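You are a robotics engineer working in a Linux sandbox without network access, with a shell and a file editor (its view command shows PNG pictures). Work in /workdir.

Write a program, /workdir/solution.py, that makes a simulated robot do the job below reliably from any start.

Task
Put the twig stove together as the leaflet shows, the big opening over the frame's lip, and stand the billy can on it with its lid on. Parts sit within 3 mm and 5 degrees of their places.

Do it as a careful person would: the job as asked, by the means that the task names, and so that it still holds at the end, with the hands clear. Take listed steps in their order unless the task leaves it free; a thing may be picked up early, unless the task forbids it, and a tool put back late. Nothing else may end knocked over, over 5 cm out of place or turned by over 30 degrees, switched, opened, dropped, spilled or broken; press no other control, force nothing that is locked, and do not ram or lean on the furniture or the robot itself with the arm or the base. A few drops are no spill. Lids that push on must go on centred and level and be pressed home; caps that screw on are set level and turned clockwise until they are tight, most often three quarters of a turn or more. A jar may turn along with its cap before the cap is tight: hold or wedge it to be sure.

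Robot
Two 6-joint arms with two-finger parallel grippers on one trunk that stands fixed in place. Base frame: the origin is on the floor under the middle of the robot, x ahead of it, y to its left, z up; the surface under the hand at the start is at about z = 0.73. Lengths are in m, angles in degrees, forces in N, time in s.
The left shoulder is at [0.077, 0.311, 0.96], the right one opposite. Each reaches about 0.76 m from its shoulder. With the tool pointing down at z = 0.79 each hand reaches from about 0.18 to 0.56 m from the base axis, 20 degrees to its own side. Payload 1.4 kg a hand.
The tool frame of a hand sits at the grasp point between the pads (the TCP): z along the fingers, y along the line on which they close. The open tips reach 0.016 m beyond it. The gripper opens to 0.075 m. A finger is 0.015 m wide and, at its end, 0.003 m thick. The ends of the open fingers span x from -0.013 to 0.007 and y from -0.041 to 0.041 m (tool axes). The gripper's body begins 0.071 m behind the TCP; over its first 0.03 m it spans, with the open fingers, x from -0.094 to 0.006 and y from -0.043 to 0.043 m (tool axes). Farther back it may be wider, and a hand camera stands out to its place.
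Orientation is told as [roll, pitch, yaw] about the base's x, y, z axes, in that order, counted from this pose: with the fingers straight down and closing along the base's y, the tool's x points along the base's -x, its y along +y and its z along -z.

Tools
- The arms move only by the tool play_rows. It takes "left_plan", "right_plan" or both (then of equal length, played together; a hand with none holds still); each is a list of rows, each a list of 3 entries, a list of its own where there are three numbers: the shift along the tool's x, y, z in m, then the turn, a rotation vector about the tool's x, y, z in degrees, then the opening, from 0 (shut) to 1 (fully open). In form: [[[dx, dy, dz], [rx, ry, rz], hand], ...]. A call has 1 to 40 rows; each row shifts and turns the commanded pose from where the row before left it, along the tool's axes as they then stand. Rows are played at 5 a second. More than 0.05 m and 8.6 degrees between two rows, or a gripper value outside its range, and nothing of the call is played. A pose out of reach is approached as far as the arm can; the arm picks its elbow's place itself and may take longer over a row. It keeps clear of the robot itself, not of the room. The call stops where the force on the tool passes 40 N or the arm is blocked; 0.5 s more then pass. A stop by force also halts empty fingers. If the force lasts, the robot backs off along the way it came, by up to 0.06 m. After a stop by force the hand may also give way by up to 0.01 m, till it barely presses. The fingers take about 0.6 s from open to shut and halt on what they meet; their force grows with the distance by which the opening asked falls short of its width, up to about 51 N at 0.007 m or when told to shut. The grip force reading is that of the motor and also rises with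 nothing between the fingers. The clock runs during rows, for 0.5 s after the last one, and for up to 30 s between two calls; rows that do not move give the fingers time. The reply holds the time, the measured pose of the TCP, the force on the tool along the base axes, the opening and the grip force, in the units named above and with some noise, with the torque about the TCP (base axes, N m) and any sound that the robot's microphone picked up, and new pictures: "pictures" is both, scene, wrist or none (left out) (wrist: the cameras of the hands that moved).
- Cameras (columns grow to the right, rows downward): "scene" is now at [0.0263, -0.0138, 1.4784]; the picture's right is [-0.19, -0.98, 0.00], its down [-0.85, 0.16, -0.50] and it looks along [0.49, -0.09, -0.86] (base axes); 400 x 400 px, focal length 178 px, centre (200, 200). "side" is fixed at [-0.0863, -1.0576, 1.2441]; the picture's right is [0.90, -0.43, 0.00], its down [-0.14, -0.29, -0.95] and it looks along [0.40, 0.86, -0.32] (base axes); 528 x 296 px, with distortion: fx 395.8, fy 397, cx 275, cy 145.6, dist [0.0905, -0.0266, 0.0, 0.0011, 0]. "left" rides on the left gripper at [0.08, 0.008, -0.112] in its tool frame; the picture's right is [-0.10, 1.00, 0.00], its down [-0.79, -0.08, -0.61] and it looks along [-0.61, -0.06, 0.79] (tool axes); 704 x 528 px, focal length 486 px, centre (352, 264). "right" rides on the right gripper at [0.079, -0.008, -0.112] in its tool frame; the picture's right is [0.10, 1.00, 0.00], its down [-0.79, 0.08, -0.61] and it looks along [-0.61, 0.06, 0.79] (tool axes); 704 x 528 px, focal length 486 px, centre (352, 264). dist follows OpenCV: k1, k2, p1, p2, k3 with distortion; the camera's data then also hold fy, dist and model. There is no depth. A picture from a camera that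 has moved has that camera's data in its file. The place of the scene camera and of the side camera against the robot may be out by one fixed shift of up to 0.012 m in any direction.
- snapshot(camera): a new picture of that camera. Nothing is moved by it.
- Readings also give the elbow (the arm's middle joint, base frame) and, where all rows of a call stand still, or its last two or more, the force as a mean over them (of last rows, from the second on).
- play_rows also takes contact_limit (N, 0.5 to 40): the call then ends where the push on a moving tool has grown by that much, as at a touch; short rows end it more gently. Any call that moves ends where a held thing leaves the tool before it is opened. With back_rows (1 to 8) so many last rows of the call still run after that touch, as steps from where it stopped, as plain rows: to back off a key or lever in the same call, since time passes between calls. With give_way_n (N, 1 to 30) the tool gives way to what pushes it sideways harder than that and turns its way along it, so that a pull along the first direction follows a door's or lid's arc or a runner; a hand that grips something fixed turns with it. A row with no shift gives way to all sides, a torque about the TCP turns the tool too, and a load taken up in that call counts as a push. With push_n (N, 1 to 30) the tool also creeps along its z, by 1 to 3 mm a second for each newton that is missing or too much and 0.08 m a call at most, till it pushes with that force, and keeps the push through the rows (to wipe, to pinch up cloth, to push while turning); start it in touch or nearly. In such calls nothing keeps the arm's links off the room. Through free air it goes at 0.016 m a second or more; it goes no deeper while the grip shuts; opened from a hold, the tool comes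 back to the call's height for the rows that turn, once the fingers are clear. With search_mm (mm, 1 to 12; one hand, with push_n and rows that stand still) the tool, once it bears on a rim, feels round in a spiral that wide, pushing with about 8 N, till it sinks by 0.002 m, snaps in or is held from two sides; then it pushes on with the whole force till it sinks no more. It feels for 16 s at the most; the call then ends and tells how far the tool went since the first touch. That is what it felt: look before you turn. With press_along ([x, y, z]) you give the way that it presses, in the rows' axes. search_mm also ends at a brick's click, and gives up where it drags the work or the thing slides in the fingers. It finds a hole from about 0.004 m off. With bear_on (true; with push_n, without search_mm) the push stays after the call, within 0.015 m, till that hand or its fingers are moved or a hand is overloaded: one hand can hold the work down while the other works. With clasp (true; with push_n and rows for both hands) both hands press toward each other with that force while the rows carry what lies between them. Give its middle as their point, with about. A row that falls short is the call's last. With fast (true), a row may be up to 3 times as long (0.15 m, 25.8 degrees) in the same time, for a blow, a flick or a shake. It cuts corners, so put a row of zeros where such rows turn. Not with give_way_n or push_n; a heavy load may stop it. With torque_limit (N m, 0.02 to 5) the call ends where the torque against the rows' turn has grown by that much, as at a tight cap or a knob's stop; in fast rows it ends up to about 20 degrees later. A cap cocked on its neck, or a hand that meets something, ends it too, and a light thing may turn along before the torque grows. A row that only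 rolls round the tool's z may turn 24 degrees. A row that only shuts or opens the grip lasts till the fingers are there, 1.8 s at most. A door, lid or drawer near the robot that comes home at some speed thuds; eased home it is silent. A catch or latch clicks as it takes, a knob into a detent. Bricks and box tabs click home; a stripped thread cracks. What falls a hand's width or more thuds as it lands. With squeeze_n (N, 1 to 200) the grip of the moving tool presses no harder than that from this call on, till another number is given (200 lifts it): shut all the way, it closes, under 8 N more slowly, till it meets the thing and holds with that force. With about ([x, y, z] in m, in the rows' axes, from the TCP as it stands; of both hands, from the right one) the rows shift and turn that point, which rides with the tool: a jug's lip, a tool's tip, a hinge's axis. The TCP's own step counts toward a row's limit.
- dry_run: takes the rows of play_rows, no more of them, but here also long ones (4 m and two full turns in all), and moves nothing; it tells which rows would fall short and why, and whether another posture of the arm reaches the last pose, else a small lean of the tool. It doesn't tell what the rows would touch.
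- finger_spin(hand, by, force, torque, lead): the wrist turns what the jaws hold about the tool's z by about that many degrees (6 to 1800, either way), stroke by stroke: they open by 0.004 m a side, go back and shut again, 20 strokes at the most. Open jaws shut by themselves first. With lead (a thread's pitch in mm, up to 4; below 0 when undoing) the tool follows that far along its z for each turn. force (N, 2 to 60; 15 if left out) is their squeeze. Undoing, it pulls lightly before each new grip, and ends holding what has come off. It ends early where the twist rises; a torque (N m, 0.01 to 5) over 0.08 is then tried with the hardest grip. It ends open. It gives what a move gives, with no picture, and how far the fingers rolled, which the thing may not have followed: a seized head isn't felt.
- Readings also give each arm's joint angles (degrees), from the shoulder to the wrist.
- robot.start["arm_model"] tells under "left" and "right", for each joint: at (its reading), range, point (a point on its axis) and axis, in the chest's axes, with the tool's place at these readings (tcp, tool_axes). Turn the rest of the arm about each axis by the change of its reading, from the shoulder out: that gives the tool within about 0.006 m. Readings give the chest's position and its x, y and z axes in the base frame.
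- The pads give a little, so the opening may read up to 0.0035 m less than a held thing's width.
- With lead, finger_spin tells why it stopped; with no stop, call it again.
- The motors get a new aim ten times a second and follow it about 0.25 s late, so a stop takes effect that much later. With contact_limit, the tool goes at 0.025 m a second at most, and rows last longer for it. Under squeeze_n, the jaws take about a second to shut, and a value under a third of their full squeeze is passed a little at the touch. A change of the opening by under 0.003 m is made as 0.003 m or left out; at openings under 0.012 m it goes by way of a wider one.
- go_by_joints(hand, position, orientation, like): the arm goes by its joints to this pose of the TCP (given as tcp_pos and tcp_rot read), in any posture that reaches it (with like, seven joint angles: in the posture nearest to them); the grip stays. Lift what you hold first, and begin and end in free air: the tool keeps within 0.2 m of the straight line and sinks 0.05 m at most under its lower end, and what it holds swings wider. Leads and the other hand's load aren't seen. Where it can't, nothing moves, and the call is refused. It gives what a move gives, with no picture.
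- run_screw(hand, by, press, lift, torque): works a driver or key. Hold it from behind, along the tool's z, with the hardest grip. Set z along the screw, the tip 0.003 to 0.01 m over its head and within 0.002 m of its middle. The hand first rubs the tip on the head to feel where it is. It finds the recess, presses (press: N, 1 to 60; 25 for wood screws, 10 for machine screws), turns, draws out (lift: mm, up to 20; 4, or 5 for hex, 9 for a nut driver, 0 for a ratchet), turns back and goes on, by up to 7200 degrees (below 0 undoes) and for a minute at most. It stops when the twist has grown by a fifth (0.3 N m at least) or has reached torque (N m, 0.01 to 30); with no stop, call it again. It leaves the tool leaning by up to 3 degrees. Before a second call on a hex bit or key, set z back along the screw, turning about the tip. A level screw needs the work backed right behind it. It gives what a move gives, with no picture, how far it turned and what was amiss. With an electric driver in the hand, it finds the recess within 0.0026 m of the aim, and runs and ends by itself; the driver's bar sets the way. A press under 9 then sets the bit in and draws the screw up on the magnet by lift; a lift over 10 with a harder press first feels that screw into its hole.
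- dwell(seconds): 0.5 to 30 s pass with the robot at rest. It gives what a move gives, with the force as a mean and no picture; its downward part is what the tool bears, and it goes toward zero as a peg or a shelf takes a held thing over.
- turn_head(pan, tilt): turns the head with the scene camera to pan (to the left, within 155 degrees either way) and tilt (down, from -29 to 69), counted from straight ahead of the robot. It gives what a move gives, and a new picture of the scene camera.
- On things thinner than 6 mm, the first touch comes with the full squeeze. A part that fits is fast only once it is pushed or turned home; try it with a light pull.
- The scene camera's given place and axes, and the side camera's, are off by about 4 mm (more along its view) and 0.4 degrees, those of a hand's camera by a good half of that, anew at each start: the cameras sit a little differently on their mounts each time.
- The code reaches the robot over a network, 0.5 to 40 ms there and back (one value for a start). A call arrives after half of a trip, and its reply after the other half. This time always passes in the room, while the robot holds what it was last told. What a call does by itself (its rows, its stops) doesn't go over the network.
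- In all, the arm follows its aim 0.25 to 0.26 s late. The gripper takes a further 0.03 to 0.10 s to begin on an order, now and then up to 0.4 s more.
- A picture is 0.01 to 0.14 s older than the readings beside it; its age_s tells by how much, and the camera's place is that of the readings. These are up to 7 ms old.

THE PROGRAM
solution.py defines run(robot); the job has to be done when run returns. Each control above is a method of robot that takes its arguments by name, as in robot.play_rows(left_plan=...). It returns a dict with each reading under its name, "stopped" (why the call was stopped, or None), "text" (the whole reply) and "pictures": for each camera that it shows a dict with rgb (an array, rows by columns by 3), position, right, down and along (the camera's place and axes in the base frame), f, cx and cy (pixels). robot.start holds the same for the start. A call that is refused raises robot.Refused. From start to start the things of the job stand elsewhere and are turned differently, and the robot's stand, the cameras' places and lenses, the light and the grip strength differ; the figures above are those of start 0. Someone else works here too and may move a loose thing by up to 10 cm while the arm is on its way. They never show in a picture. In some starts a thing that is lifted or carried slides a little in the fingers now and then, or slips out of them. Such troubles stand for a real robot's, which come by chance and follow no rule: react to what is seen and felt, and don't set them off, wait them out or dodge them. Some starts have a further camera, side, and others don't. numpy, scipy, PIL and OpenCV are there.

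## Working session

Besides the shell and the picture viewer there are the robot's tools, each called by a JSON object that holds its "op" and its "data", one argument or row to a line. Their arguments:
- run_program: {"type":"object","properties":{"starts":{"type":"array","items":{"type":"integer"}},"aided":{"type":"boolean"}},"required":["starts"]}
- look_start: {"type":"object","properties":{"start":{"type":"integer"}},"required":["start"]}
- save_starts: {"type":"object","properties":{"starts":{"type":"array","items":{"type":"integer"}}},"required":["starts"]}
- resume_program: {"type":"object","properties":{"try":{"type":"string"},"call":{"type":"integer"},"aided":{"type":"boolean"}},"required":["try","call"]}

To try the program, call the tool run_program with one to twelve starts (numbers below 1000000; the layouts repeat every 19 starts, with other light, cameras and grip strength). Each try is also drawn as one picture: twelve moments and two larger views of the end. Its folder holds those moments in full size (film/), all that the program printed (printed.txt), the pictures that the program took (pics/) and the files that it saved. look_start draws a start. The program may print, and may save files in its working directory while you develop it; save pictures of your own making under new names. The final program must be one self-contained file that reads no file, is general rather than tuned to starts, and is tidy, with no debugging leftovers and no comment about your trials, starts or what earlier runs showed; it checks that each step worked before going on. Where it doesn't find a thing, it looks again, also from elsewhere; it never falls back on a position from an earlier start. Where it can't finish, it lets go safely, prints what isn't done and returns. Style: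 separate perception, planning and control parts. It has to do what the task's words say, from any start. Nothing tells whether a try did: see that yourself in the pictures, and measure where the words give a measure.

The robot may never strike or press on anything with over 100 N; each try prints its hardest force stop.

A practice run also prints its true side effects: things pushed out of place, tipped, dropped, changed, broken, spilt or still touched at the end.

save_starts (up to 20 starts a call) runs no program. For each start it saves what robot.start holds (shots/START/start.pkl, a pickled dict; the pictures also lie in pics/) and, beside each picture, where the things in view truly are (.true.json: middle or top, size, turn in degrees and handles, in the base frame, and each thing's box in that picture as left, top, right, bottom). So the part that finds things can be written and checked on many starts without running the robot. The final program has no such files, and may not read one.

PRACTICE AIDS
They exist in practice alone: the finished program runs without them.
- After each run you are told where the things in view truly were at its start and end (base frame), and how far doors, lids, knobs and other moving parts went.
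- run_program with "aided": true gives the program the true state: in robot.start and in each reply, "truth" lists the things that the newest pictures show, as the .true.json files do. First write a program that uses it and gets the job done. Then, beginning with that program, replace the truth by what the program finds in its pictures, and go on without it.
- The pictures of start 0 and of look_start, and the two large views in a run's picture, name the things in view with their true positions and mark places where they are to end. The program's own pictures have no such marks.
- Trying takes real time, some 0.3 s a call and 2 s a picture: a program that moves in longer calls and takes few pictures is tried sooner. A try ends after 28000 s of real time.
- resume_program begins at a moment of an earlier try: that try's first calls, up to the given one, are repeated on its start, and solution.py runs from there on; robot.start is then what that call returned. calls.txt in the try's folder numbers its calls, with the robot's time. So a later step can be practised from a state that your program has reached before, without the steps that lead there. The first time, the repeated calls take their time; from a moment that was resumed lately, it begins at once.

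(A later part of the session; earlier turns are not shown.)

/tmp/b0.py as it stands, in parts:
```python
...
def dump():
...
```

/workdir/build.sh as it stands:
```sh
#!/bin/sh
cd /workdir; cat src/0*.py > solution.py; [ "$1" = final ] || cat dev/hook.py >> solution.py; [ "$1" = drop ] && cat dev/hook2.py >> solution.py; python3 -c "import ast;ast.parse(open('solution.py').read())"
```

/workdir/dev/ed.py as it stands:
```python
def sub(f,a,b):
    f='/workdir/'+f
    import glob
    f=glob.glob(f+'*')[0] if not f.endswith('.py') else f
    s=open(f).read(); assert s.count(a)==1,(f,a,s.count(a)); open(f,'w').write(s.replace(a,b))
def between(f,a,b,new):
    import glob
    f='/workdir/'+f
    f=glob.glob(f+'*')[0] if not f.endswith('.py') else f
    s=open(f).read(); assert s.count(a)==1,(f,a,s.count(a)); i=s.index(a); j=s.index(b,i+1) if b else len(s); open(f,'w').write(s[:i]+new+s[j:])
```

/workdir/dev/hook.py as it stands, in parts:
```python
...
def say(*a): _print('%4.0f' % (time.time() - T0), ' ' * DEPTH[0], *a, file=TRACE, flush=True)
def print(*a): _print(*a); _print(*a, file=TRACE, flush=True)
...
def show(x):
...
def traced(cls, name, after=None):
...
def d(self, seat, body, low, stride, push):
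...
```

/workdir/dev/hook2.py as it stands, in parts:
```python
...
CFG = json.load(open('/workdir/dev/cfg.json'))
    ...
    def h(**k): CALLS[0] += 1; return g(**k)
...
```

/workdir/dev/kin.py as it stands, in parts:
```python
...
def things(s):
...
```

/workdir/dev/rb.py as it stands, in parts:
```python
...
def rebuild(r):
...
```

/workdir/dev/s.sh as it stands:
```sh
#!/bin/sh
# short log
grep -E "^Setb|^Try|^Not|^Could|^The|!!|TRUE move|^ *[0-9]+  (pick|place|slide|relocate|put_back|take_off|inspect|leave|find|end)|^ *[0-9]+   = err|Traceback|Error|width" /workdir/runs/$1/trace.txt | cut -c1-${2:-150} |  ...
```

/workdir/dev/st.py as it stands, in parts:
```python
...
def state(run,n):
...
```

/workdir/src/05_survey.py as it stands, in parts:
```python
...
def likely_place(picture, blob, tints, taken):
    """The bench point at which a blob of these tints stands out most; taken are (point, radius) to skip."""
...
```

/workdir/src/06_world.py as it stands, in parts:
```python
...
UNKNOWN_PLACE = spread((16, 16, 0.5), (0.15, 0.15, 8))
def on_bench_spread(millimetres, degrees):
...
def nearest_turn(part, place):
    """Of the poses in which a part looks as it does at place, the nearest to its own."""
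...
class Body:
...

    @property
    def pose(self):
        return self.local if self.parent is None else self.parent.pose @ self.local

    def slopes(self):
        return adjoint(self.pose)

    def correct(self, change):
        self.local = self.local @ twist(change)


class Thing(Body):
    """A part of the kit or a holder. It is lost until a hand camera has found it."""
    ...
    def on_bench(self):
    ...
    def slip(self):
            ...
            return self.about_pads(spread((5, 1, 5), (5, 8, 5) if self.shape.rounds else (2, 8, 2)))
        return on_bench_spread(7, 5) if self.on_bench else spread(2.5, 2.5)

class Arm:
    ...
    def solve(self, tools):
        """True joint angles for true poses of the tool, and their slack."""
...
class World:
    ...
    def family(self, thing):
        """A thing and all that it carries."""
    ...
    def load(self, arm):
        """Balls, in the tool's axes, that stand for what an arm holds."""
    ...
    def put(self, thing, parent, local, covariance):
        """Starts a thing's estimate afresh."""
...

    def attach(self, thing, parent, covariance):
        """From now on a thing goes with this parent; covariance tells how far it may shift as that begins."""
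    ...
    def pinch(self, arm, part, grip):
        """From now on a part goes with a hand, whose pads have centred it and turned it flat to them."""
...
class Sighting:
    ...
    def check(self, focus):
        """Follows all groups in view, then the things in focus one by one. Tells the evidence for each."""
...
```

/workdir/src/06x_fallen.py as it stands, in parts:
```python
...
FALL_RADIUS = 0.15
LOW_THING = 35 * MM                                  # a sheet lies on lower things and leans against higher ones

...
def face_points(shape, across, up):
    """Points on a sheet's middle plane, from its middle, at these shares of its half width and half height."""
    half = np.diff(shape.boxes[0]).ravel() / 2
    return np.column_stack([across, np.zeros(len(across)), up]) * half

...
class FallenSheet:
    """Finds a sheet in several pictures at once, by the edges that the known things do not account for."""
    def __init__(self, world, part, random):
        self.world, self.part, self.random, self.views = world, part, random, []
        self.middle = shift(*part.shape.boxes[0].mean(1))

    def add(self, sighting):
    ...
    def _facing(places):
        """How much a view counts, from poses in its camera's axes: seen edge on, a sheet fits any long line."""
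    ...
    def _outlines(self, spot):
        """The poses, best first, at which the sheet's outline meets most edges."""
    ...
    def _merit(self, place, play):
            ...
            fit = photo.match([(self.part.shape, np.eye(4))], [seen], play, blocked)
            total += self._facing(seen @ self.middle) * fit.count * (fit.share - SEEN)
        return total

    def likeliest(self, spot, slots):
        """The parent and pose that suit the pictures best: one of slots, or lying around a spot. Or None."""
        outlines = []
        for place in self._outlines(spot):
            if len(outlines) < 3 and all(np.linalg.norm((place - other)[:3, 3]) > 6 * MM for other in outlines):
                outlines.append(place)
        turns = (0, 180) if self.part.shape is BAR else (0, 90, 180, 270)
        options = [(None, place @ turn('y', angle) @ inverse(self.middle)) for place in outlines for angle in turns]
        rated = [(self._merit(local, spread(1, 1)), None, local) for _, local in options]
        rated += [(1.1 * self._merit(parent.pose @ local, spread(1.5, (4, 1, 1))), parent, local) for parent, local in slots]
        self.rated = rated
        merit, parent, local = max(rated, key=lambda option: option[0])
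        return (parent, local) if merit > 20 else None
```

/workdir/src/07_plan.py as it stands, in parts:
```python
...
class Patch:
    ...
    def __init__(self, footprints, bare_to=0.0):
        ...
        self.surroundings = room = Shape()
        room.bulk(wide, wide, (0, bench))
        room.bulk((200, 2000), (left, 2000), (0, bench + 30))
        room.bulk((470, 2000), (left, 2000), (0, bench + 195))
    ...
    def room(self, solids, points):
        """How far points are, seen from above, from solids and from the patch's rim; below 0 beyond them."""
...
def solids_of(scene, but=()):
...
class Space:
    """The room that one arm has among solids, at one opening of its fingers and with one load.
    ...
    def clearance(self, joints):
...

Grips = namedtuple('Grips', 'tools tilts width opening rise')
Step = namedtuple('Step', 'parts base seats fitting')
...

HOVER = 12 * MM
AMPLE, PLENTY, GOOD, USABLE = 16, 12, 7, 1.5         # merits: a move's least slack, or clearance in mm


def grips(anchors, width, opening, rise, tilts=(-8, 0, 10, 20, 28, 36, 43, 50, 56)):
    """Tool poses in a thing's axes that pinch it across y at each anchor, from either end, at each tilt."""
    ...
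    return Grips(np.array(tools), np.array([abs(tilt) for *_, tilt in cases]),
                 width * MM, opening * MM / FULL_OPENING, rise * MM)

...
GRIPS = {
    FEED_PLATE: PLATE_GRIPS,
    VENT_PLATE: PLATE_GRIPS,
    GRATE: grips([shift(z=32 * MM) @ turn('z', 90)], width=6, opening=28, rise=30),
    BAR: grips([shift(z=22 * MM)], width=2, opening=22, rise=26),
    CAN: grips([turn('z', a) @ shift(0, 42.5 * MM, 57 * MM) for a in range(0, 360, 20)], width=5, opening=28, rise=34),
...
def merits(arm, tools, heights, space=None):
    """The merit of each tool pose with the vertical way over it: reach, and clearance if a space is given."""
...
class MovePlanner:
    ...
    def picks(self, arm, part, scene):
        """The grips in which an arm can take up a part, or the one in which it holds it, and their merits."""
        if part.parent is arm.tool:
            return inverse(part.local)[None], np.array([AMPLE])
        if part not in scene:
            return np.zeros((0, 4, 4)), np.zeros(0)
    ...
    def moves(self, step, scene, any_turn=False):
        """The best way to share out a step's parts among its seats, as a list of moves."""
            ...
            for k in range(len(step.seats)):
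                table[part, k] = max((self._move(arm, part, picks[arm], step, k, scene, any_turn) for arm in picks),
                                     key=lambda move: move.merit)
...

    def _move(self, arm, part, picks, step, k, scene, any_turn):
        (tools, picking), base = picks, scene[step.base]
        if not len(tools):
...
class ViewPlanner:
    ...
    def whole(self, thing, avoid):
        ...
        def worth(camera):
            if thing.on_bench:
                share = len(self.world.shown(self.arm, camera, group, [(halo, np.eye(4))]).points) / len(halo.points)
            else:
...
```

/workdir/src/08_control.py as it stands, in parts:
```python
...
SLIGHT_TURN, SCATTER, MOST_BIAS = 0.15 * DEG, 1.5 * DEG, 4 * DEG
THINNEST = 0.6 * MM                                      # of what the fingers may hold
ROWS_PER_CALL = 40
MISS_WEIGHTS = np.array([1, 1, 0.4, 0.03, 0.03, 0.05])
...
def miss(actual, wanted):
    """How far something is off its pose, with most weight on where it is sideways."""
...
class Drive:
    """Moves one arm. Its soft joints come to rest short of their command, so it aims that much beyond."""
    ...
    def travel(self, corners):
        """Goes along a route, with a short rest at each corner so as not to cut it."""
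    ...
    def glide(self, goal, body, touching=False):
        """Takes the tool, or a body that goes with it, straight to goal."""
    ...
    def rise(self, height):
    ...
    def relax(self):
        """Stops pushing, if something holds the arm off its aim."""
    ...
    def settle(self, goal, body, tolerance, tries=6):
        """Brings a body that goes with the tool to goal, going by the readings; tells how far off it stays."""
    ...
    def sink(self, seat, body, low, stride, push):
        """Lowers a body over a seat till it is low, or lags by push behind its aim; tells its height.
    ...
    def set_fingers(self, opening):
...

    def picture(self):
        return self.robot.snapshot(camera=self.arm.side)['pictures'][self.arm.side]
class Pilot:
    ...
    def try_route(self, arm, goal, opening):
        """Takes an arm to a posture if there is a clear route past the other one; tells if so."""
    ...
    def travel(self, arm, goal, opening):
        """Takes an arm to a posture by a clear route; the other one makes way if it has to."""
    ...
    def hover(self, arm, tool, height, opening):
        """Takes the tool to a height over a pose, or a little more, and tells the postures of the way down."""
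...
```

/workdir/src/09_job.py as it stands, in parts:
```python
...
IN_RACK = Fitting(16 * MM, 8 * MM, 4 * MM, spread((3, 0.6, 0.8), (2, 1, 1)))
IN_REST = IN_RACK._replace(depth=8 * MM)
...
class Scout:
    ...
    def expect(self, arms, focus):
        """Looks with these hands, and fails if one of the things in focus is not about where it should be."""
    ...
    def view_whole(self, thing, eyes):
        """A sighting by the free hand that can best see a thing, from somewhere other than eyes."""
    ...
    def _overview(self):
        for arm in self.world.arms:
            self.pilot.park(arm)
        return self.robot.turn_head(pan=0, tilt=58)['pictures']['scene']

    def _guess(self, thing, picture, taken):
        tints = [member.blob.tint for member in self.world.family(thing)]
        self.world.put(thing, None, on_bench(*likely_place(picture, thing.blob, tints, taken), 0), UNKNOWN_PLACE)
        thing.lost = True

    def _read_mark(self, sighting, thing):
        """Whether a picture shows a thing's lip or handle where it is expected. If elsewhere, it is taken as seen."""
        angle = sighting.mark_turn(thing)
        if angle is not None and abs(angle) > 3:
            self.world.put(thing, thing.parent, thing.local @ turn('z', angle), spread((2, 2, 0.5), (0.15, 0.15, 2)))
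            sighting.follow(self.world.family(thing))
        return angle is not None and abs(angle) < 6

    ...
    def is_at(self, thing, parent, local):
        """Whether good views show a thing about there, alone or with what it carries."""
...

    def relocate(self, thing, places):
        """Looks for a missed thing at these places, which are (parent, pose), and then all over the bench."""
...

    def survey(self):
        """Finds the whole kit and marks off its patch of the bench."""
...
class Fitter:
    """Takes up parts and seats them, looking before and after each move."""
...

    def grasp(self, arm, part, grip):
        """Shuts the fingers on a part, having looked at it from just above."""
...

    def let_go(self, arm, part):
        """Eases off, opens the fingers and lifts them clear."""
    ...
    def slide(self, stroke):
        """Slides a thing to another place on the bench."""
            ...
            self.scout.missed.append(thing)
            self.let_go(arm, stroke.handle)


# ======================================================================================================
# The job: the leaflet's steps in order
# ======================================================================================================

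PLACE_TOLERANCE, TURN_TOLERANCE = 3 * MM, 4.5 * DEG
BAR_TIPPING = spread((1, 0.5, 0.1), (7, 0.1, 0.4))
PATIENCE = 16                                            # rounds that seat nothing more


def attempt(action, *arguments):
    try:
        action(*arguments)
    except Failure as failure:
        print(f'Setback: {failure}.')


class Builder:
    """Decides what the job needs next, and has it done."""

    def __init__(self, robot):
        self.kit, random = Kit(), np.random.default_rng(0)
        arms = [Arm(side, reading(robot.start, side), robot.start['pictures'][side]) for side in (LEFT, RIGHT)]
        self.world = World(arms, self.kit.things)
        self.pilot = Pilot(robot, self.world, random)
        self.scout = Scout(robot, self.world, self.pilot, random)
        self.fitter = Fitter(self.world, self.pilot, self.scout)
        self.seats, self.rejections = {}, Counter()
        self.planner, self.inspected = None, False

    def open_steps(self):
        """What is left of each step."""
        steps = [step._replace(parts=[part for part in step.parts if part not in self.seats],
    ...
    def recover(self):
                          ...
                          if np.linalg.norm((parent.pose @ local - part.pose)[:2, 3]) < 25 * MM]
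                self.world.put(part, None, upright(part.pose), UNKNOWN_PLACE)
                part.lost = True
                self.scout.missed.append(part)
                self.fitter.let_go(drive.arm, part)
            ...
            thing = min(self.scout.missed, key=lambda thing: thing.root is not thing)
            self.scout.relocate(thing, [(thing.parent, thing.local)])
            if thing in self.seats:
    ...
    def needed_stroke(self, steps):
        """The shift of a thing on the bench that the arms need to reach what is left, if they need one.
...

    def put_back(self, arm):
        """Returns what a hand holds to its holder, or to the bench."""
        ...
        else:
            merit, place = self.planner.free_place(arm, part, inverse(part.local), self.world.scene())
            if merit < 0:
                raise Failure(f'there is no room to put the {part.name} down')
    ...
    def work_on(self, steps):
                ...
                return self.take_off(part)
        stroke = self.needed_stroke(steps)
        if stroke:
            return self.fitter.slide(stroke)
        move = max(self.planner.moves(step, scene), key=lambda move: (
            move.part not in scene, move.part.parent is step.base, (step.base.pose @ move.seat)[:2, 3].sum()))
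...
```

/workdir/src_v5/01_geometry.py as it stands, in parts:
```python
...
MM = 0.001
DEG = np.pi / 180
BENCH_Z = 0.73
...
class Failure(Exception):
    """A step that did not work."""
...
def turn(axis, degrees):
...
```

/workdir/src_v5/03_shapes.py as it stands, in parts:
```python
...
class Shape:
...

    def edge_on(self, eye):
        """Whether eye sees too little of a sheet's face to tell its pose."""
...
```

View /workdir/v/a.png

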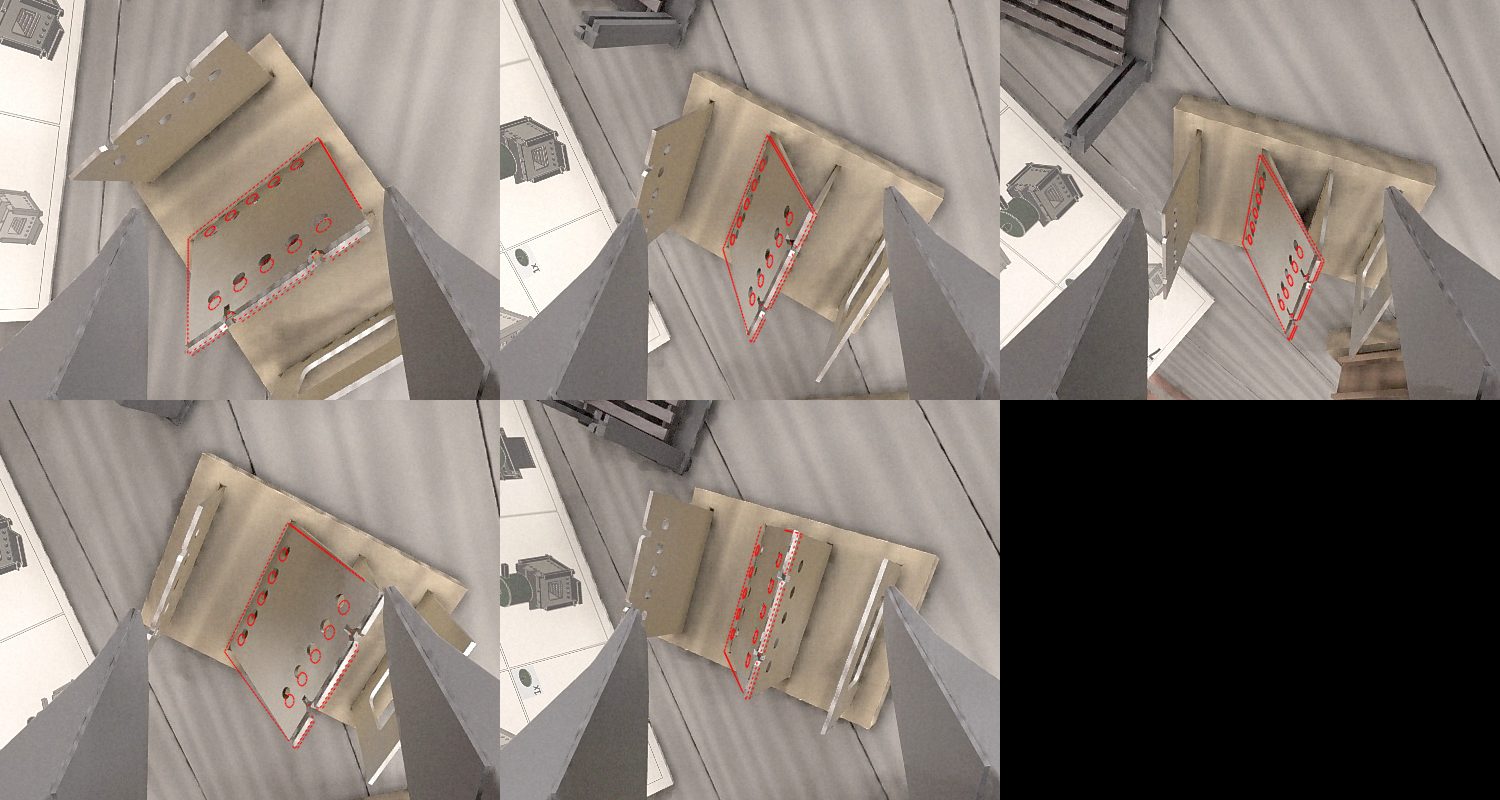

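```bash
cd /workdir; cp -r src src_v6; cd dev; cat > e.py <<'E'
from ed import *
# shapes
sub('src/03','''    def edge_on(self, eye):''','''    @property
    def middle(self):
        """The pose of a sheet's middle."""
        return shift(*self.boxes[0].mean(1))

    @property
    def half(self):
        """Half a sheet's width, thickness and height."""
        return np.diff(self.boxes[0]).ravel() / 2

    def edge_on(self, eye):''')
# world
sub('src/06_','''    @property
    def in_hand(self):''','''    @property
    def fallen(self):
        return self.on_bench and self.shape.sheet

    @property
    def in_hand(self):''')
sub('src/06_',"return on_bench_spread(7, 5) if self.on_bench else spread(2.5, 2.5)","return on_bench_spread(7, 5) if self.on_bench and not self.fallen else spread(2.5, 2.5)")
# fallen
sub('src/06x','''    half = np.diff(shape.boxes[0]).ravel() / 2
    return np.column_stack([across, np.zeros(len(across)), up]) * half''','''    return np.column_stack([across, np.zeros(len(across)), up]) * shape.half''')
sub('src/06x',"        self.middle = shift(*part.shape.boxes[0].mean(1))\n","")
sub('src/06x',"self._facing(seen @ self.middle)","self._facing(seen @ self.part.shape.middle)")
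between('src/06x','    def likeliest',None,'''    def likeliest(self, spot, slots):
        """The merit, parent and pose that suit the pictures best: one of slots, or lying around a spot."""
        shape, outlines = self.part.shape, []
        for place in self._outlines(spot):
            if len(outlines) < 3 and all(np.linalg.norm((place - other)[:3, 3]) > 6 * MM for other in outlines):
                outlines.append(place)
        turns = (0, 180) if shape is BAR else (0, 90, 180, 270)
        lying = [place @ turn('y', angle) @ inverse(shape.middle) for place in outlines for angle in turns]
        rated = [(self._merit(place, spread(1, 1)), None, place) for place in lying]
        rated += [(1.1 * self._merit(parent.pose @ local, spread(1.5, (4, 1, 1))), parent, local) for parent, local in slots]
        return max(rated, key=lambda option: option[0])
''')
# plan
sub('src/07',"""        room.bulk(wide, wide, (0, bench))
""","")
sub('src/07',"Grips = namedtuple('Grips', 'tools tilts width opening rise')","Grips = namedtuple('Grips', 'tools tilts widths opening rise')")
sub('src/07',"""                 width * MM, opening * MM / FULL_OPENING, rise * MM)""","""                 (max(THINNEST, (width - 4) * MM), (width + 4) * MM), opening * MM / FULL_OPENING, rise * MM)""")
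sub('src/07',"HOVER = 12 * MM\n","HOVER = 12 * MM\nTHINNEST = 0.6 * MM                                  # of what the fingers may hold\n")
sub('src/08',"THINNEST = 0.6 * MM                                      # of what the fingers may hold\n","")
sub('src/07',"""            return inverse(part.local)[None], np.array([AMPLE])
""","""            by_edges = part.shape.sheet and abs(part.local[1, 1]) < 0.7
            return inverse(part.local)[None], np.array([-1 if by_edges else AMPLE])
""")
sub('src/07',"            if thing.on_bench:\n                share","            if thing.on_bench and not thing.fallen:\n                share")
sub('src/07',"self._move(arm, part, picks[arm]","self.move(arm, part, picks[arm]")
sub('src/07',"""    def _move(self, arm, part, picks, step, k, scene, any_turn):
""","""    def move(self, arm, part, picks, step, k, scene, any_turn=False):
        \"\"\"The best way for an arm to take a part, in one of these grips, to a step's seat number k.\"\"\"
""")
E
PYTHONPATH=. python3 e.py
cat > /workdir/src/07x_rescue.py <<'E'


# ======================================================================================================
# Planning: taking up a fallen sheet in any grip, and passing it from hand to hand
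# ======================================================================================================

Rescue = namedtuple('Rescue', 'merit arm options grip held')
Handover = namedtuple('Handover', 'posture grip')

FINGER_TIP = 9 * MM                                  # ahead of the pads' middle
RESCUE_LIFT = 0.1
LEAST_PITCH = 35 * DEG                               # keeps the gripper's body off the bench


def rim_grips(shape, pry=0, depth=16):
    """Grips on a sheet's faces, all round its rim.

    With the tool pried up from the sheet's plane, one finger hooks under the rim and the other bears on top.
    """
    slant, anchors = depth * np.tan(pry * DEG), []
    for angle, share in itertools.product((0, 90, 180, 270), (-0.7, -0.35, 0, 0.35, 0.7)):
        along, _, across = shape.half[::-1 if angle % 180 else 1]
        rim = shape.middle @ turn('y', angle) @ shift(share * along, 0, across)
        anchors.append(rim @ turn('x', pry) @ shift(0, -slant * MM / 2, FINGER_TIP - depth * MM))
    options = grips(anchors, width=2, opening=abs(slant) + 16, rise=30, tilts=(-45, -22, 0, 22, 45))
    return options._replace(tilts=(options.tilts + abs(pry)) / 2, widths=(THINNEST, (abs(slant) + 7) * MM))


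def edge_grips(strips, width):
    """Grips from either face on the two edges of strips of a sheet, which run along x."""
    anchors = [strip @ turn('x', angle) @ shift(z=FINGER_TIP - MM) for strip in strips for angle in (-90, 90)]
    return grips(anchors, width, opening=width + 16, rise=26, tilts=(-12, 0, 12, 24))


RIM_GRIPS = {shape: rim_grips(shape) for shape in (BAR, FEED_PLATE, VENT_PLATE)}
PRYING_GRIPS = [rim_grips(VENT_PLATE, sign * pry, depth)
                for pry, depth in ((25, 16), (40, 14), (55, 11)) for sign in (-1, 1)]
EDGE_GRIPS = {
    BAR: [edge_grips([shift(x * MM, 0, 12 * MM) for x in (-38, -25, 25, 38)], width=24)],
    FEED_PLATE: [edge_grips([shift(z=15 * MM)], width=30),
                 edge_grips([shift(x * MM, 0, 52 * MM) @ turn('y', 90) for x in (-39.75, 39.75)], width=19.5)],
    VENT_PLATE: [],
}
BENCH = block_shape(4000, 4000, BENCH_Z / MM, symmetry=1)


def backed_off(tool, length):
    return tool @ shift(z=-length)


class RescuePlanner:
    """Finds a way to get hold of a fallen sheet, and to pass it on till a hand holds it as it needs to."""

    def __init__(self, planner, random):
        self.planner, self.world, self.patch, self.random = planner, planner.world, planner.patch, random

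    def _grip_merits(self, arm, part, options, scene):
        tools = scene[part] @ options.tools
        ways = np.stack([backed_off(tools, 3 * MM), backed_off(tools, options.rise / 2), backed_off(tools, options.rise),
                         raised(tools, RESCUE_LIFT / 2), raised(tools, RESCUE_LIFT)], 1)
        low = [thing for thing in scene if thing.shape in (RACK, REST)]
        close = [(BENCH, np.eye(4))] + [(thing.shape, scene[thing]) for thing in low]
        space = Space(self.patch, arm, solids_of(scene, [part] + low), options.opening, close, floor=0)
        merit = np.full(len(tools), -1.0)
        steep = tools[:, 2, 2] < -np.sin(LEAST_PITCH)
        merit[steep] = merits(arm, ways[steep], [0], space).min(1)
        return merit

    def rescue(self, part, scene):
        """The best way to take up a fallen sheet. Chance has a say, so that a grip that fails is not tried for ever."""
        rim, best = RIM_GRIPS[part.shape], Rescue(-1, None, None, None, None)
        kinds = [(options, options) for options in EDGE_GRIPS[part.shape] + [rim]]
        kinds += [(options, rim) for options in PRYING_GRIPS * (part.shape is not BAR)]
        for arm, (options, held) in itertools.product(self.world.arms, kinds):
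            merit = self._grip_merits(arm, part, options, scene)
            merit *= (merit > USABLE) * (1 - options.tilts / 150) * self.random.uniform(0.85, 1, len(merit))
            if merit.max() > best.merit:
                best = Rescue(merit.max(), arm, options, options.tools[merit.argmax()], held.tools[merit.argmax()])
        return best

    def _meetings(self, arm, part, tools, scene):
        """For each grip of the other hand the best posture in which an arm can offer a part, and its merit."""
        taker, count = self.world.other(arm), 12000
        places = np.tile(np.eye(4), (count, 1, 1))
        places[:, :3, :3] = Rotation.from_quat(self.random.normal(size=(count, 4))).as_matrix()
        places[:, :3, 3] = self.random.uniform((0.3, -0.08, 0.97), (0.45, 0.08, 1.08), (count, 3))
        places = places @ inverse(part.shape.middle)
        postures, slack = arm.solve(places @ inverse(part.local))
        places, postures = places[slack > PLENTY][:500], postures[slack > PLENTY][:500]
        free = Space(self.patch, arm, solids_of(scene), arm.opening, load=self.world.load(arm)).clearance(postures) > 40 * MM
        places, postures = places[free], postures[free]
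        found = []
        for grip in tools:
            way = np.array([grip, backed_off(grip, 40 * MM)])
            reach = taker.solve(places[:, None] @ way)[1].min(1)
            k = reach.argmax()
            space = Space(self.patch, taker, solids_of(scene), 0.4, other_arm=arm_balls(arm.side, postures[k], 0.4))
            found.append((postures[k], merits(taker, places[k] @ way, [0], space).min()))
        return [np.array(column) for column in zip(*found)]

    def handover(self, arm, part, steps, scene):
        """The best way to pass a part to the other hand, or None.

        That hand should be able to do one of these steps with it; else it takes it low down, to pass it back.
        """
        taker, standard, rim = self.world.other(arm), GRIPS[part.shape].tools, RIM_GRIPS[part.shape].tools
        postures, merit = self._meetings(arm, part, standard, scene)
        for step in steps:
            move = max((self.planner.move(taker, part, (standard, merit), step, k, scene) for k in range(len(step.seats))),
                       key=lambda move: move.merit)
            if move.merit > USABLE:
                return Handover(postures[(standard == move.grip).all((1, 2)).argmax()], move.grip)
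        postures, merit = self._meetings(arm, part, rim, scene)
        away = np.linalg.norm(backed_off(rim, 0.06)[:, :3, 3] - standard[:, :3, 3].mean(0), axis=1)
        k = np.argmax(np.minimum(merit, PLENTY) * away)
        return Handover(postures[k], rim[k]) if merit[k] > USABLE else None
E
cat > e.py <<'E'
from ed import *
between('src/09','    def relocate(self, thing, places):','    def survey','''    def _free_slots(self, part):
        slots = REST_SLOTS if part.shape is BAR else RACK_SLOTS
        return [(part.holder, slot) for slot in slots
                if all(gap(nearest_turn(other, part.holder.pose @ slot), other.pose) > 15 * MM
                       for other in self.world.family(part.holder)[1:])]

    def find_fallen(self, part):
        """Finds a plate or a bar that has fallen near where it was last, from more and more views."""
        spot, eyes, search = part.pose[:2, 3], [], FallenSheet(self.world, part, self.random)
        area = Thing(part.name, FALL_AREA, None)
        area.local = on_bench(*spot, 0)
        for views in (4, 0, 2, 0, 2):
            for _ in range(views):
                sighting = self.view_whole(area, eyes)
                sighting.check([])
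                search.add(sighting)
            merit, parent, local = search.likeliest(spot, self._free_slots(part))
            if merit > 100:
                self.world.put(part, parent, local, spread(2, 2))
                part.lost = False
                return
        raise Failure(f'the {part.name} is nowhere to be seen')

    def relocate(self, thing, places):
        """Looks for a missed thing at these places, which are (parent, pose), and then on the bench."""
        last_seen = thing.pose
        for parent, local in places:
            if self.is_at(thing, parent, local):
                break
        else:
            if thing.in_hand:
                raise Failure(f'the {thing.name} does not show in the hand')
            self.world.lose(thing, last_seen)
            (self.find_fallen if thing.shape.sheet else self.find)(thing)
        self.missed = [other for other in self.missed if other is not thing]

''')
sub('src/06_','''    def attach(self, thing, parent, covariance):''','''    def lose(self, thing, near):
        """Takes in that a thing has to be looked for on the bench, near a pose."""
        self.put(thing, None, upright(near), UNKNOWN_PLACE)
        thing.lost = True

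    def attach(self, thing, parent, covariance):''')
sub('src/09','''        self.world.put(thing, None, on_bench(*likely_place(picture, thing.blob, tints, taken), 0), UNKNOWN_PLACE)
        thing.lost = True
''','''        self.world.lose(thing, on_bench(*likely_place(picture, thing.blob, tints, taken), 0))
''')
sub('src/09','''                self.world.put(part, None, upright(part.pose), UNKNOWN_PLACE)
                part.lost = True
''','''                self.world.lose(part, part.pose)
''')
sub('src/09','''            self.scout.relocate(thing, [(thing.parent, thing.local)])''','''            self.scout.relocate(thing, [] if thing.lost else [(thing.parent, thing.local)])''')
sub('src/06x',"LOW_THING =","FALL_AREA = Shape()\nFALL_AREA.cylinder(130, (0, 30))\nLOW_THING =")
between('src/09','    def grasp(self, arm, part, grip):','    def let_go','''    def approach(self, arm, part, start, opening):
        """Takes the tool to a pose (the part's axes) just short of a part, correcting it by what its camera sees."""
        self.pilot.hover(arm, raised(part.pose @ start, -30 * MM), 30 * MM, opening)
        for _ in range(4):
            self.scout.expect([arm], [part])
            off = miss(arm.tool.pose, part.pose @ start)
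            self.drives[arm].settle(part.pose @ start, arm.tool, 1.5 * MM)
            if off < 4 * MM:
                break

    def grasp(self, arm, part, grip):
        """Shuts the fingers on a part from above."""
        drive, options = self.drives[arm], GRIPS[part.shape]
        self.approach(arm, part, inverse(part.pose) @ raised(part.pose @ grip, options.rise), options.opening)
        if not (drive.arrive(part.pose @ grip) and drive.shut(options.widths)):
            self.let_go(arm, part)
            self.scout.missed.append(part)
            raise Failure(f'the fingers did not get round the {part.name}')

''')
sub('src/08','''    def picture(self):''','''    def arrive(self, goal):
        """Takes the tool straight to goal; tells whether it got there without meeting anything."""
        tool = self.arm.tool
        self.glide(goal, tool, touching=True)
        return gap(tool.pose, goal) < 9 * MM and self.settle(goal, tool, 1.5 * MM) < 4 * MM

    def shut(self, widths):
        """Shuts the fingers; tells whether they halt between these two widths."""
        self.set_fingers(0.0)
        return widths[0] < self.width < widths[1]

    def back_out(self, opening):
        """Eases off, opens the fingers and draws them back along their length."""
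        self.relax()
        self.set_fingers(opening)
        self.glide(backed_off(self.arm.tool.pose, 35 * MM), self.arm.tool)

    def picture(self):''')
sub('src/09','''            self.let_go(arm, stroke.handle)
''','''            self.let_go(arm, stroke.handle)

    def take_up(self, part, rescue):
        """Takes up a fallen sheet. To pinch its edges, the fingertips go down till they meet what it lies on."""
        arm, options, drive = rescue.arm, rescue.options, self.drives[rescue.arm]
        self.approach(arm, part, backed_off(rescue.grip, options.rise), options.opening)
        self.scout.missed.append(part)
        by_edges = abs(rescue.held[1, 1]) < 0.7
        there = drive.arrive(part.pose @ backed_off(rescue.grip, 5 * MM * by_edges))
        if there and by_edges:
            drive.sink(part.pose @ rescue.grip, arm.tool, -5 * MM, 4 * MM, 7 * MM)
        if not (there and drive.shut(options.widths)):
            drive.back_out(options.opening)
            raise Failure(f'the fingers did not get round the {part.name}')
        self.world.put(part, arm.tool, inverse(rescue.held), spread(2, 2))
        drive.rise(RESCUE_LIFT)

    def hand_over(self, arm, part, handover):
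        """Offers a held sheet in mid air, and has the other hand look at it and take it."""
        taker, options = self.world.other(arm), GRIPS[part.shape]
        self.pilot.travel(arm, handover.posture, 0.0)
        self.scout.relocate(part, [(part.parent, part.local)])
        start, drive = backed_off(part.pose @ handover.grip, 40 * MM), self.drives[taker]
        joints, slack = taker.solve(start)
        if slack < 0 or not self.pilot.try_route(taker, joints, 0.4):
            raise Failure(f'the {taker.side} hand cannot get to the {part.name}')
        drive.settle(start, taker.tool, 1.5 * MM)
        if not (drive.arrive(part.pose @ handover.grip) and drive.shut(options.widths)):
            drive.back_out(0.4)
            raise Failure(f'the {taker.side} hand did not get hold of the {part.name}')
        self.world.pinch(taker, part, handover.grip)
        self.scout.missed.append(part)
        self.drives[arm].back_out(self.drives[arm].width / FULL_OPENING + 0.3)
''')
between('src/09','    def put_back(self, arm):','        else:\n            merit, place','''    def put_back(self, arm, instead=()):
        """Returns what a hand holds to its holder, or to the bench.

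        If its grip does not allow that, the other hand takes it; for one of the steps in instead, if it can.
        """
        part, scene = self.world.held(arm), self.world.scene()
        if part.holder:
            step = Step([part], part.holder, [part.home], IN_RACK if part.holder is self.kit.rack else IN_REST)
            move = self.planner.moves(step, scene)[0]
            if move.merit > 0:
                return self.fitter.place(arm, part, step, move.seat)
            handover = RescuePlanner(self.planner, self.pilot.random).handover(arm, part, [*instead, step], scene)
            if handover is None:
                raise Failure(f'the {part.name} cannot be put back')
            self.fitter.hand_over(arm, part, handover)
''')
sub('src/09',"inverse(part.local), self.world.scene())\n            if merit < 0","inverse(part.local), scene)\n            if merit < 0")
sub('src/09','''        stroke = self.needed_stroke(steps)
        if stroke:
            return self.fitter.slide(stroke)
''','''        for arm in self.world.arms:
            part = self.world.held(arm)
            if part and part.shape.sheet and self.planner.moves(step._replace(parts=[part]), scene)[0].merit < 0:
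                return self.put_back(arm, [step])
        for part in step.parts:
            if part.fallen and not any(other.in_hand for other in step.parts):
                rescue = RescuePlanner(self.planner, self.pilot.random).rescue(part, scene)
                if rescue.merit > 0:
                    return self.fitter.take_up(part, rescue)
        step = step._replace(parts=[part for part in step.parts if not part.fallen])
        if not step.parts:
            raise Failure('no hand can take up what has fallen')
        stroke = self.needed_stroke([step, *steps[1:]])
        if stroke:
            return self.fitter.slide(stroke)
''')
E
PYTHONPATH=. python3 e.py; cd ..; ./build.sh drop; for s in 100 101 102 103 104 105 106 107 109 110 111; do python3 -c "
import pickle;print($s,pickle.load(open('runs/022_start$s/state.pkl','rb'))['calls'],end=' ')"; done; sed -n '104,108p' runs/022_start100/calls.txt | cut -c1-150
```

```text
100 106 101 142 102 128 103 160 104 187 105 168 106 296 107 196 109 246 110 298 111 324 104 203.4 s play_rows
105 205.8 s play_rows
106 207.1 s play_rows
107 208.6 s play_rows
108 210.5 s play_rows
```

```bash
cd /workdir/dev; cat > fs.py <<'E'
"""fs.py RUN...: offline search for the fallen sheet; caches the pose in runs/RUN/fallen.pkl"""
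from rb import *
for s in sys.argv[1:]:
    L,M=mont.load(s);R=[r for r in L if 'area' in r];F=None;t0=time.time()
    for r in R:
        W,arm,ph=rebuild(r);part=W.things[r['part']]
        F=F or FallenSheet(W,part,np.random.default_rng(1));F.world,F.part=W,part
        class S: pass
        S.arm,S.photo=arm,ph;F.add(S)
    for k in range(4):
        m,par,p=F.likeliest(part.pose[:2,3],[])
        if m>100: break
    print(s,k,round(m),'%.0fs'%(time.time()-t0));pickle.dump((r['n'],r['part'],p),open(f'/workdir/runs/{s}/fallen.pkl','wb'))
E
export OMP_NUM_THREADS=1; (python3 fs.py 022_start{100,102,104,105,106} > o1.txt &) ; python3 fs.py 022_start{101,103,107,109,111}; sleep 10; cat o1.txt
cat > rs.py <<'E'
"""rs.py RUN...: offline rescue plans"""
from st import *
def fallen_state(s):
    n,k,p=pickle.load(open(f'/workdir/runs/{s}/fallen.pkl','rb'));B,r=state(s,n);part=B.kit.things[k];part.parent,part.local=None,p;B.seats.pop(part,None)
    return B,part
if __name__=='__main__':
  for s in sys.argv[1:]:
    B,part=fallen_state(s);W=B.world;P=RescuePlanner(B.planner,np.random.default_rng(0));scene=W.scene()
    print(s,part.name,'tilt %.0f'%(np.arccos(abs(part.pose[2,1]))/DEG),apply(part.pose@part.shape.middle,np.zeros(3)).round(3))
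    kinds=[('edge',o) for o in EDGE_GRIPS[part.shape]]+[('rim',RIM_GRIPS[part.shape])]+[('pry%d'%(25,40,55)[i//2],o) for i,o in enumerate(PRYING_GRIPS*(part.shape is not BAR))]
    for arm in W.arms:
        print('  ',arm.side,[(n,int((m>USABLE).sum()),int(m.max())) for n,o in kinds for m in [P._grip_merits(arm,part,o,scene)] if m.max()>0])
    t0=time.time();R=P.rescue(part,scene);print('   rescue %.1f'%R.merit,'%.1fs'%(time.time()-t0))
    if R.merit>0:
        arm=R.arm;part.parent,part.local=arm.tool,inverse(R.held);arm.opening=0
        step=B.open_steps()[0];hs=Step([part],part.holder,[part.home],IN_RACK if part.holder is B.kit.rack else IN_REST)
        for _ in range(3):
            scene=W.scene();m=[B.planner.moves(q._replace(parts=[part]),scene)[0].merit for q in(step,hs)]
            print('   held by',arm.side,(inverse(part.local)[:3,3]/MM).round(),inverse(part.local)[:3,2].round(1),'merits',np.round(m))
            if max(m)>0: break
            t0=time.time();H=P.handover(arm,part,[step,hs],scene);print('     handover',H and (H.posture/DEG).round(),'%.1fs'%(time.time()-t0))
            if not H: break
            arm=W.other(arm);part.parent,part.local=arm.tool,inverse(H.grip);arm.opening=0
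E
python3 rs.py 022_start{100,101,102,103,104,105,106,107,109,111}
```

```text
022_start101 0 387 28s
022_start103 0 238 31s
022_start107 0 443 31s
022_start109 0 357 26s
022_start111 0 284 23s
022_start100 vent plate tilt 3 [0.55  0.247 0.757]
   left []
   right []
   rescue -0.0 0.1s
022_start101 vent plate tilt 52 [0.514 0.165 0.797]
   left [('rim', 0, 0), ('pry25', 36, 16), ('pry40', 32, 16), ('pry55', 18, 15)]
   right [('pry25', 3, 7), ('pry40', 6, 8), ('pry55', 14, 12)]
   rescue 12.0 0.1s
   held by left [47.  0. 37.] [-0.7  0.  -0.7] merits [-6.  4.]
022_start102 vent plate tilt 0 [0.524 0.173 0.755]
   left []
   right []
   rescue -0.0 0.2s
022_start103 vent plate tilt 15 [0.552 0.239 0.744]
   left [('pry40', 2, 7), ('pry55', 1, 8)]
   right []
   rescue 6.2 0.2s
   held by left [-35.   0.  -0.] [-0.  0.  1.] merits [ -75. -100.]
     handover [-29. -17. 153. -52. -30. -60.] 0.4s
   held by right [-25.   0.  92.] [ 0.7  0.  -0.7] merits [ 16. -47.]
022_start104 vent plate tilt 1 [0.463 0.145 0.755]
   left []
   right []
   rescue -0.0 0.1s
022_start105 vent plate tilt 15 [0.446 0.099 0.745]
   left [('pry40', 1, 13), ('pry55', 2, 10)]
   right []
   rescue 10.2 0.2s
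   held by left [-17.   0. 100.] [ 0.  0. -1.] merits [-50.  16.]
022_start106 feed plate tilt 1 [0.446 0.119 0.754]
   left [('edge', 8, 12), ('edge', 5, 13), ('pry40', 1, 2), ('pry55', 4, 16)]
   right [('edge', 1, 4), ('pry40', 2, 5), ('pry55', 11, 16)]
   rescue 11.2 0.2s
   held by right [-49.   0.  47.] [ 0.9 -0.   0.4] merits [-97. -53.]
     handover [  47.    8.  148.  -64.  -28. -101.] 0.4s
   held by left [-3.  0. 93.] [ 0.5  0.  -0.9] merits [16. 14.]
022_start107 feed plate tilt 15 [0.44  0.099 0.753]
   left [('edge', 2, 16), ('edge', 9, 16), ('pry40', 3, 13), ('pry55', 22, 16)]
   right [('edge', 3, 11), ('edge', 2, 16), ('pry55', 3, 4)]
   rescue 14.9 0.2s
   held by left [-40.  15.  52.] [-0. -1. -0.] merits [-62. -53.]
     handover [-21.  18. 102.  37. -42.  99.] 0.4s
   held by right [15.  0. 91.] [ 0.8  0.  -0.6] merits [ 16. -10.]
022_start109 pot bar tilt 2 [0.341 0.027 0.749]
   left [('edge', 15, 8)]
   right [('edge', 14, 8)]
   rescue 7.8 0.0s
   held by left [38. 15. 12.] [ 0. -1. -0.] merits [ -7. -48.]
     handover [-25.  33.  77.  59. -66.  -8.] 0.2s
   held by right [-1.  0. 29.] [ 0.1 -0.  -1. ] merits [15. 15.]
022_start111 pot bar tilt 12 [0.409 0.08  0.746]
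   left [('edge', 23, 16)]
   right [('edge', 10, 16)]
   rescue 15.6 0.0s
   held by left [38. 15. 12.] [ 0. -1. -0.] merits [ -7. -60.]
     handover [-15.  -5. 120.  16. -21.  64.] 0.2s
   held by right [-4.  0. 28.] [ 0.6  0.  -0.8] merits [-22.  16.]
```

```bash
cd /workdir; cat >> dev/hook2.py <<'E'
_jd = Builder.judge; FELL = []
def jd(self, part):
    r = _jd(self, part)
    if r and CFG.get('stop') and part in FELL: say('SEATED', part.name); raise StopIteration
    return r
Builder.judge = jd
_rc = Builder.recover
def rc(self):
    FELL.extend(d.dropped for d in self.pilot.drives.values() if d.dropped); _rc(self)
Builder.recover = rc
E
cat >> dev/hook.py <<'E'
traced(Scout, 'find_fallen', lambda s, r, part: say('found', show(part.pose @ part.shape.middle), 'slope %.0f' % (np.arccos(abs(part.pose[2, 1])) / DEG), show(part.parent), true_sheets(part)))
def true_sheets(part): return [(x['centre'], x['tilt']) for x in TRUTH[0] or [] if x['name'] == part.name]
_tu = Fitter.take_up
def tu(self, part, r):
    say('take_up', part.name, r.arm.side, 'm%.0f' % r.merit, 'grip', r.grip[:3, 3] / MM, r.grip[:3, 2], 'tool z', (part.pose @ r.grip)[:3, 2], 'open %.0f' % (r.options.opening * 75)); DEPTH[0] += 1
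    try: _tu(self, part, r)
    finally: DEPTH[0] -= 1; say('after take_up: width %.1f' % (self.drives[r.arm].width / MM), true_sheets(part))
Fitter.take_up = tu
traced(Fitter, 'hand_over', lambda s, r, arm, part, h: say('handed', h.grip[:3, 3] / MM, h.grip[:3, 2]))
_lk = FallenSheet.likeliest
def lk(self, *a):
    r = _lk(self, *a); say('likeliest %.0f' % r[0]); return r
FallenSheet.likeliest = lk
_ar = Drive.arrive
def ar(self, goal):
    r = _ar(self, goal); say('arrive', r, motion_between(goal, self.arm.tool.pose)[:3] / MM); return r
Drive.arrive = ar
E
sed -i 's/(pick|place|slide|/(pick|place|slide|take_up|after|hand_over|handed|nudge|SEATED|/; s/|width"/|width|found|likeliest"/' dev/s.sh
python3 - <<'E'
import json
json.dump({'resume':{str(s):f'/workdir/runs/022_start{s}/state.pkl' for s in (100,101,102,103,104,105,106,107,109,110,111)},'stop':1},open('/workdir/dev/cfg.json','w'))
E
./build.sh drop
```

```text
(no output)
```

{"op": "resume_program", "data": {
  "try": "022_start105",
  "call": 168,
  "aided": true
}}

```text
start 105: the program ran to its end; ended at 514 s after 113 calls; force stops 0; side effects: none; picture: runs/024_start105/film.png
truly, at the start (base frame, m): stove frame middle [0.582, -0.027, 0.78], turned 27.0 degrees; fire grate middle [0.369, -0.161, 0.749], turned -81.0 degrees; feed plate middle [0.379, 0.176, 0.786], turned -82.0 degrees; vent plate middle [0.429, 0.183, 0.786], turned -82.0 degrees; vent plate middle [0.478, 0.19, 0.786], turned -82.0 degrees; vent plate middle [0.528, 0.196, 0.786], turned -82.0 degrees; pot bar middle [0.386, -0.017, 0.747], turned -91.0 degrees; pot bar middle [0.428, -0.018, 0.747], turned -91.0 degrees; billy can middle [0.505, -0.258, 0.764], turned -92.0 degrees; billy lid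 middle [0.375, -0.319, 0.745], turned 33.0 degrees; flower head middle [0.357, 0.475, 0.738], turned -86.0 degrees; flower head middle [0.357, 0.41, 0.738], turned -95.0 degrees; bar rest middle [0.407, -0.017, 0.738], turned -91.0 degrees; flower head middle [0.42, 0.475, 0.738], turned 93.0 degrees; flower head middle [0.42, 0.41, 0.738], turned -86.0 degrees; cell tray middle [0.405, 0.615, 0.739], turned -92.0 degrees
truly, at the end (base frame, m): stove frame middle [0.565, -0.006, 0.78], turned 60.0 degrees; fire grate middle [0.551, 0.004, 0.761], turned -120.0 degrees; feed plate middle [0.378, 0.176, 0.786], turned -82.0 degrees; vent plate middle [0.505, 0.029, 0.792], turned -120.0 degrees; vent plate middle [0.523, -0.042, 0.792], turned -30.0 degrees; vent plate middle [0.575, 0.048, 0.792], turned -30.0 degrees; pot bar middle [0.386, -0.017, 0.747], turned -92.0 degrees; pot bar middle [0.429, -0.03, 0.747], turned -92.0 degrees; billy can middle [0.505, -0.258, 0.764], turned -92.0 degrees; billy lid middle [0.375, -0.319, 0.745], turned 33.0 degrees; bar rest middle [0.407, -0.018, 0.738], turned -92.0 degrees; plate holder middle [0.455, 0.187, 0.741], turned -82.0 degrees; stove leaflet middle [0.824, -0.094, 0.863], turned -85.0 degrees
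```

{"op": "resume_program", "data": {
  "try": "022_start109",
  "call": 246,
  "aided": true
}}

```text
start 109: the program ran to its end; ended at 782 s after 140 calls; force stops 0; side effects: none; picture: runs/025_start109/film.png
truly, at the start (base frame, m): stove frame middle [0.499, -0.038, 0.78], turned -87.0 degrees; fire grate middle [0.324, -0.148, 0.749], turned 137.0 degrees; feed plate middle [0.465, 0.185, 0.786], turned -67.0 degrees; vent plate middle [0.512, 0.204, 0.786], turned -67.0 degrees; vent plate middle [0.558, 0.223, 0.786], turned -67.0 degrees; vent plate middle [0.604, 0.242, 0.786], turned -67.0 degrees; pot bar middle [0.315, 0.027, 0.747], turned -86.0 degrees; pot bar middle [0.357, 0.03, 0.747], turned -86.0 degrees; billy can middle [0.519, -0.189, 0.764], turned -154.0 degrees; billy lid middle [0.342, -0.303, 0.745], turned -123.0 degrees; flower head middle [0.307, 0.475, 0.738], turned -86.0 degrees; flower head middle [0.307, 0.41, 0.738], turned -95.0 degrees; flower head middle [0.37, 0.475, 0.738], turned 93.0 degrees; flower head middle [0.37, 0.41, 0.738], turned -86.0 degrees; flower head middle [0.433, 0.475, 0.738], turned -95.0 degrees; cell tray middle [0.355, 0.615, 0.739], turned -92.0 degrees
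truly, at the end (base frame, m): stove frame middle [0.489, -0.059, 0.78], turned -71.0 degrees; fire grate middle [0.506, -0.054, 0.761], turned 109.0 degrees; feed plate middle [0.456, -0.07, 0.792], turned -71.0 degrees; vent plate middle [0.523, -0.102, 0.792], turned 19.0 degrees; vent plate middle [0.555, -0.036, 0.792], turned -71.0 degrees; vent plate middle [0.489, -0.004, 0.792], turned 19.0 degrees; pot bar middle [0.528, -0.046, 0.843], turned -71.0 degrees; pot bar middle [0.346, 0.023, 0.747], turned -84.0 degrees; billy can middle [0.519, -0.189, 0.764], turned -154.0 degrees; billy lid middle [0.342, -0.303, 0.745], turned -123.0 degrees; flower head middle [0.307, 0.41, 0.738], turned -95.0 degrees; flower head middle [0.307, 0.475, 0.738], turned -86.0 degrees; flower head middle [0.37, 0.41, 0.738], turned -86.0 degrees; flower head middle [0.37, 0.475, 0.738], turned 93.0 degrees; flower head middle [0.433, 0.41, 0.738], turned 93.0 degrees; flower head middle [0.433, 0.475, 0.738], turned -95.0 degrees
Setback: the pot bar is not where it was.
Setback: the pot bar is not where it was.
Setback: the pot bar is not where it was.
Setback: the fingers did not get round the pot bar.
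Setback: the fingers did not get round the pot bar.
Setback: the fingers did not get round the pot bar.
Setback: the pot bar is not where it was.
Setback: no hand can take up what has fallen.
Setback: no hand can take up what has fallen.
Setback: no hand can take up what has fallen.
Setback: no hand can take up what has fallen.
Setback: no hand can take up what has fallen.
Setback: no hand can take up what has fallen.
Setback: no hand can take up what has fallen.
Not done; not in place: pot bar, billy can, lid.
```

```bash
cd /workdir; ls runs | tail -3
```

```text
023_start8
024_start105
025_start109
```

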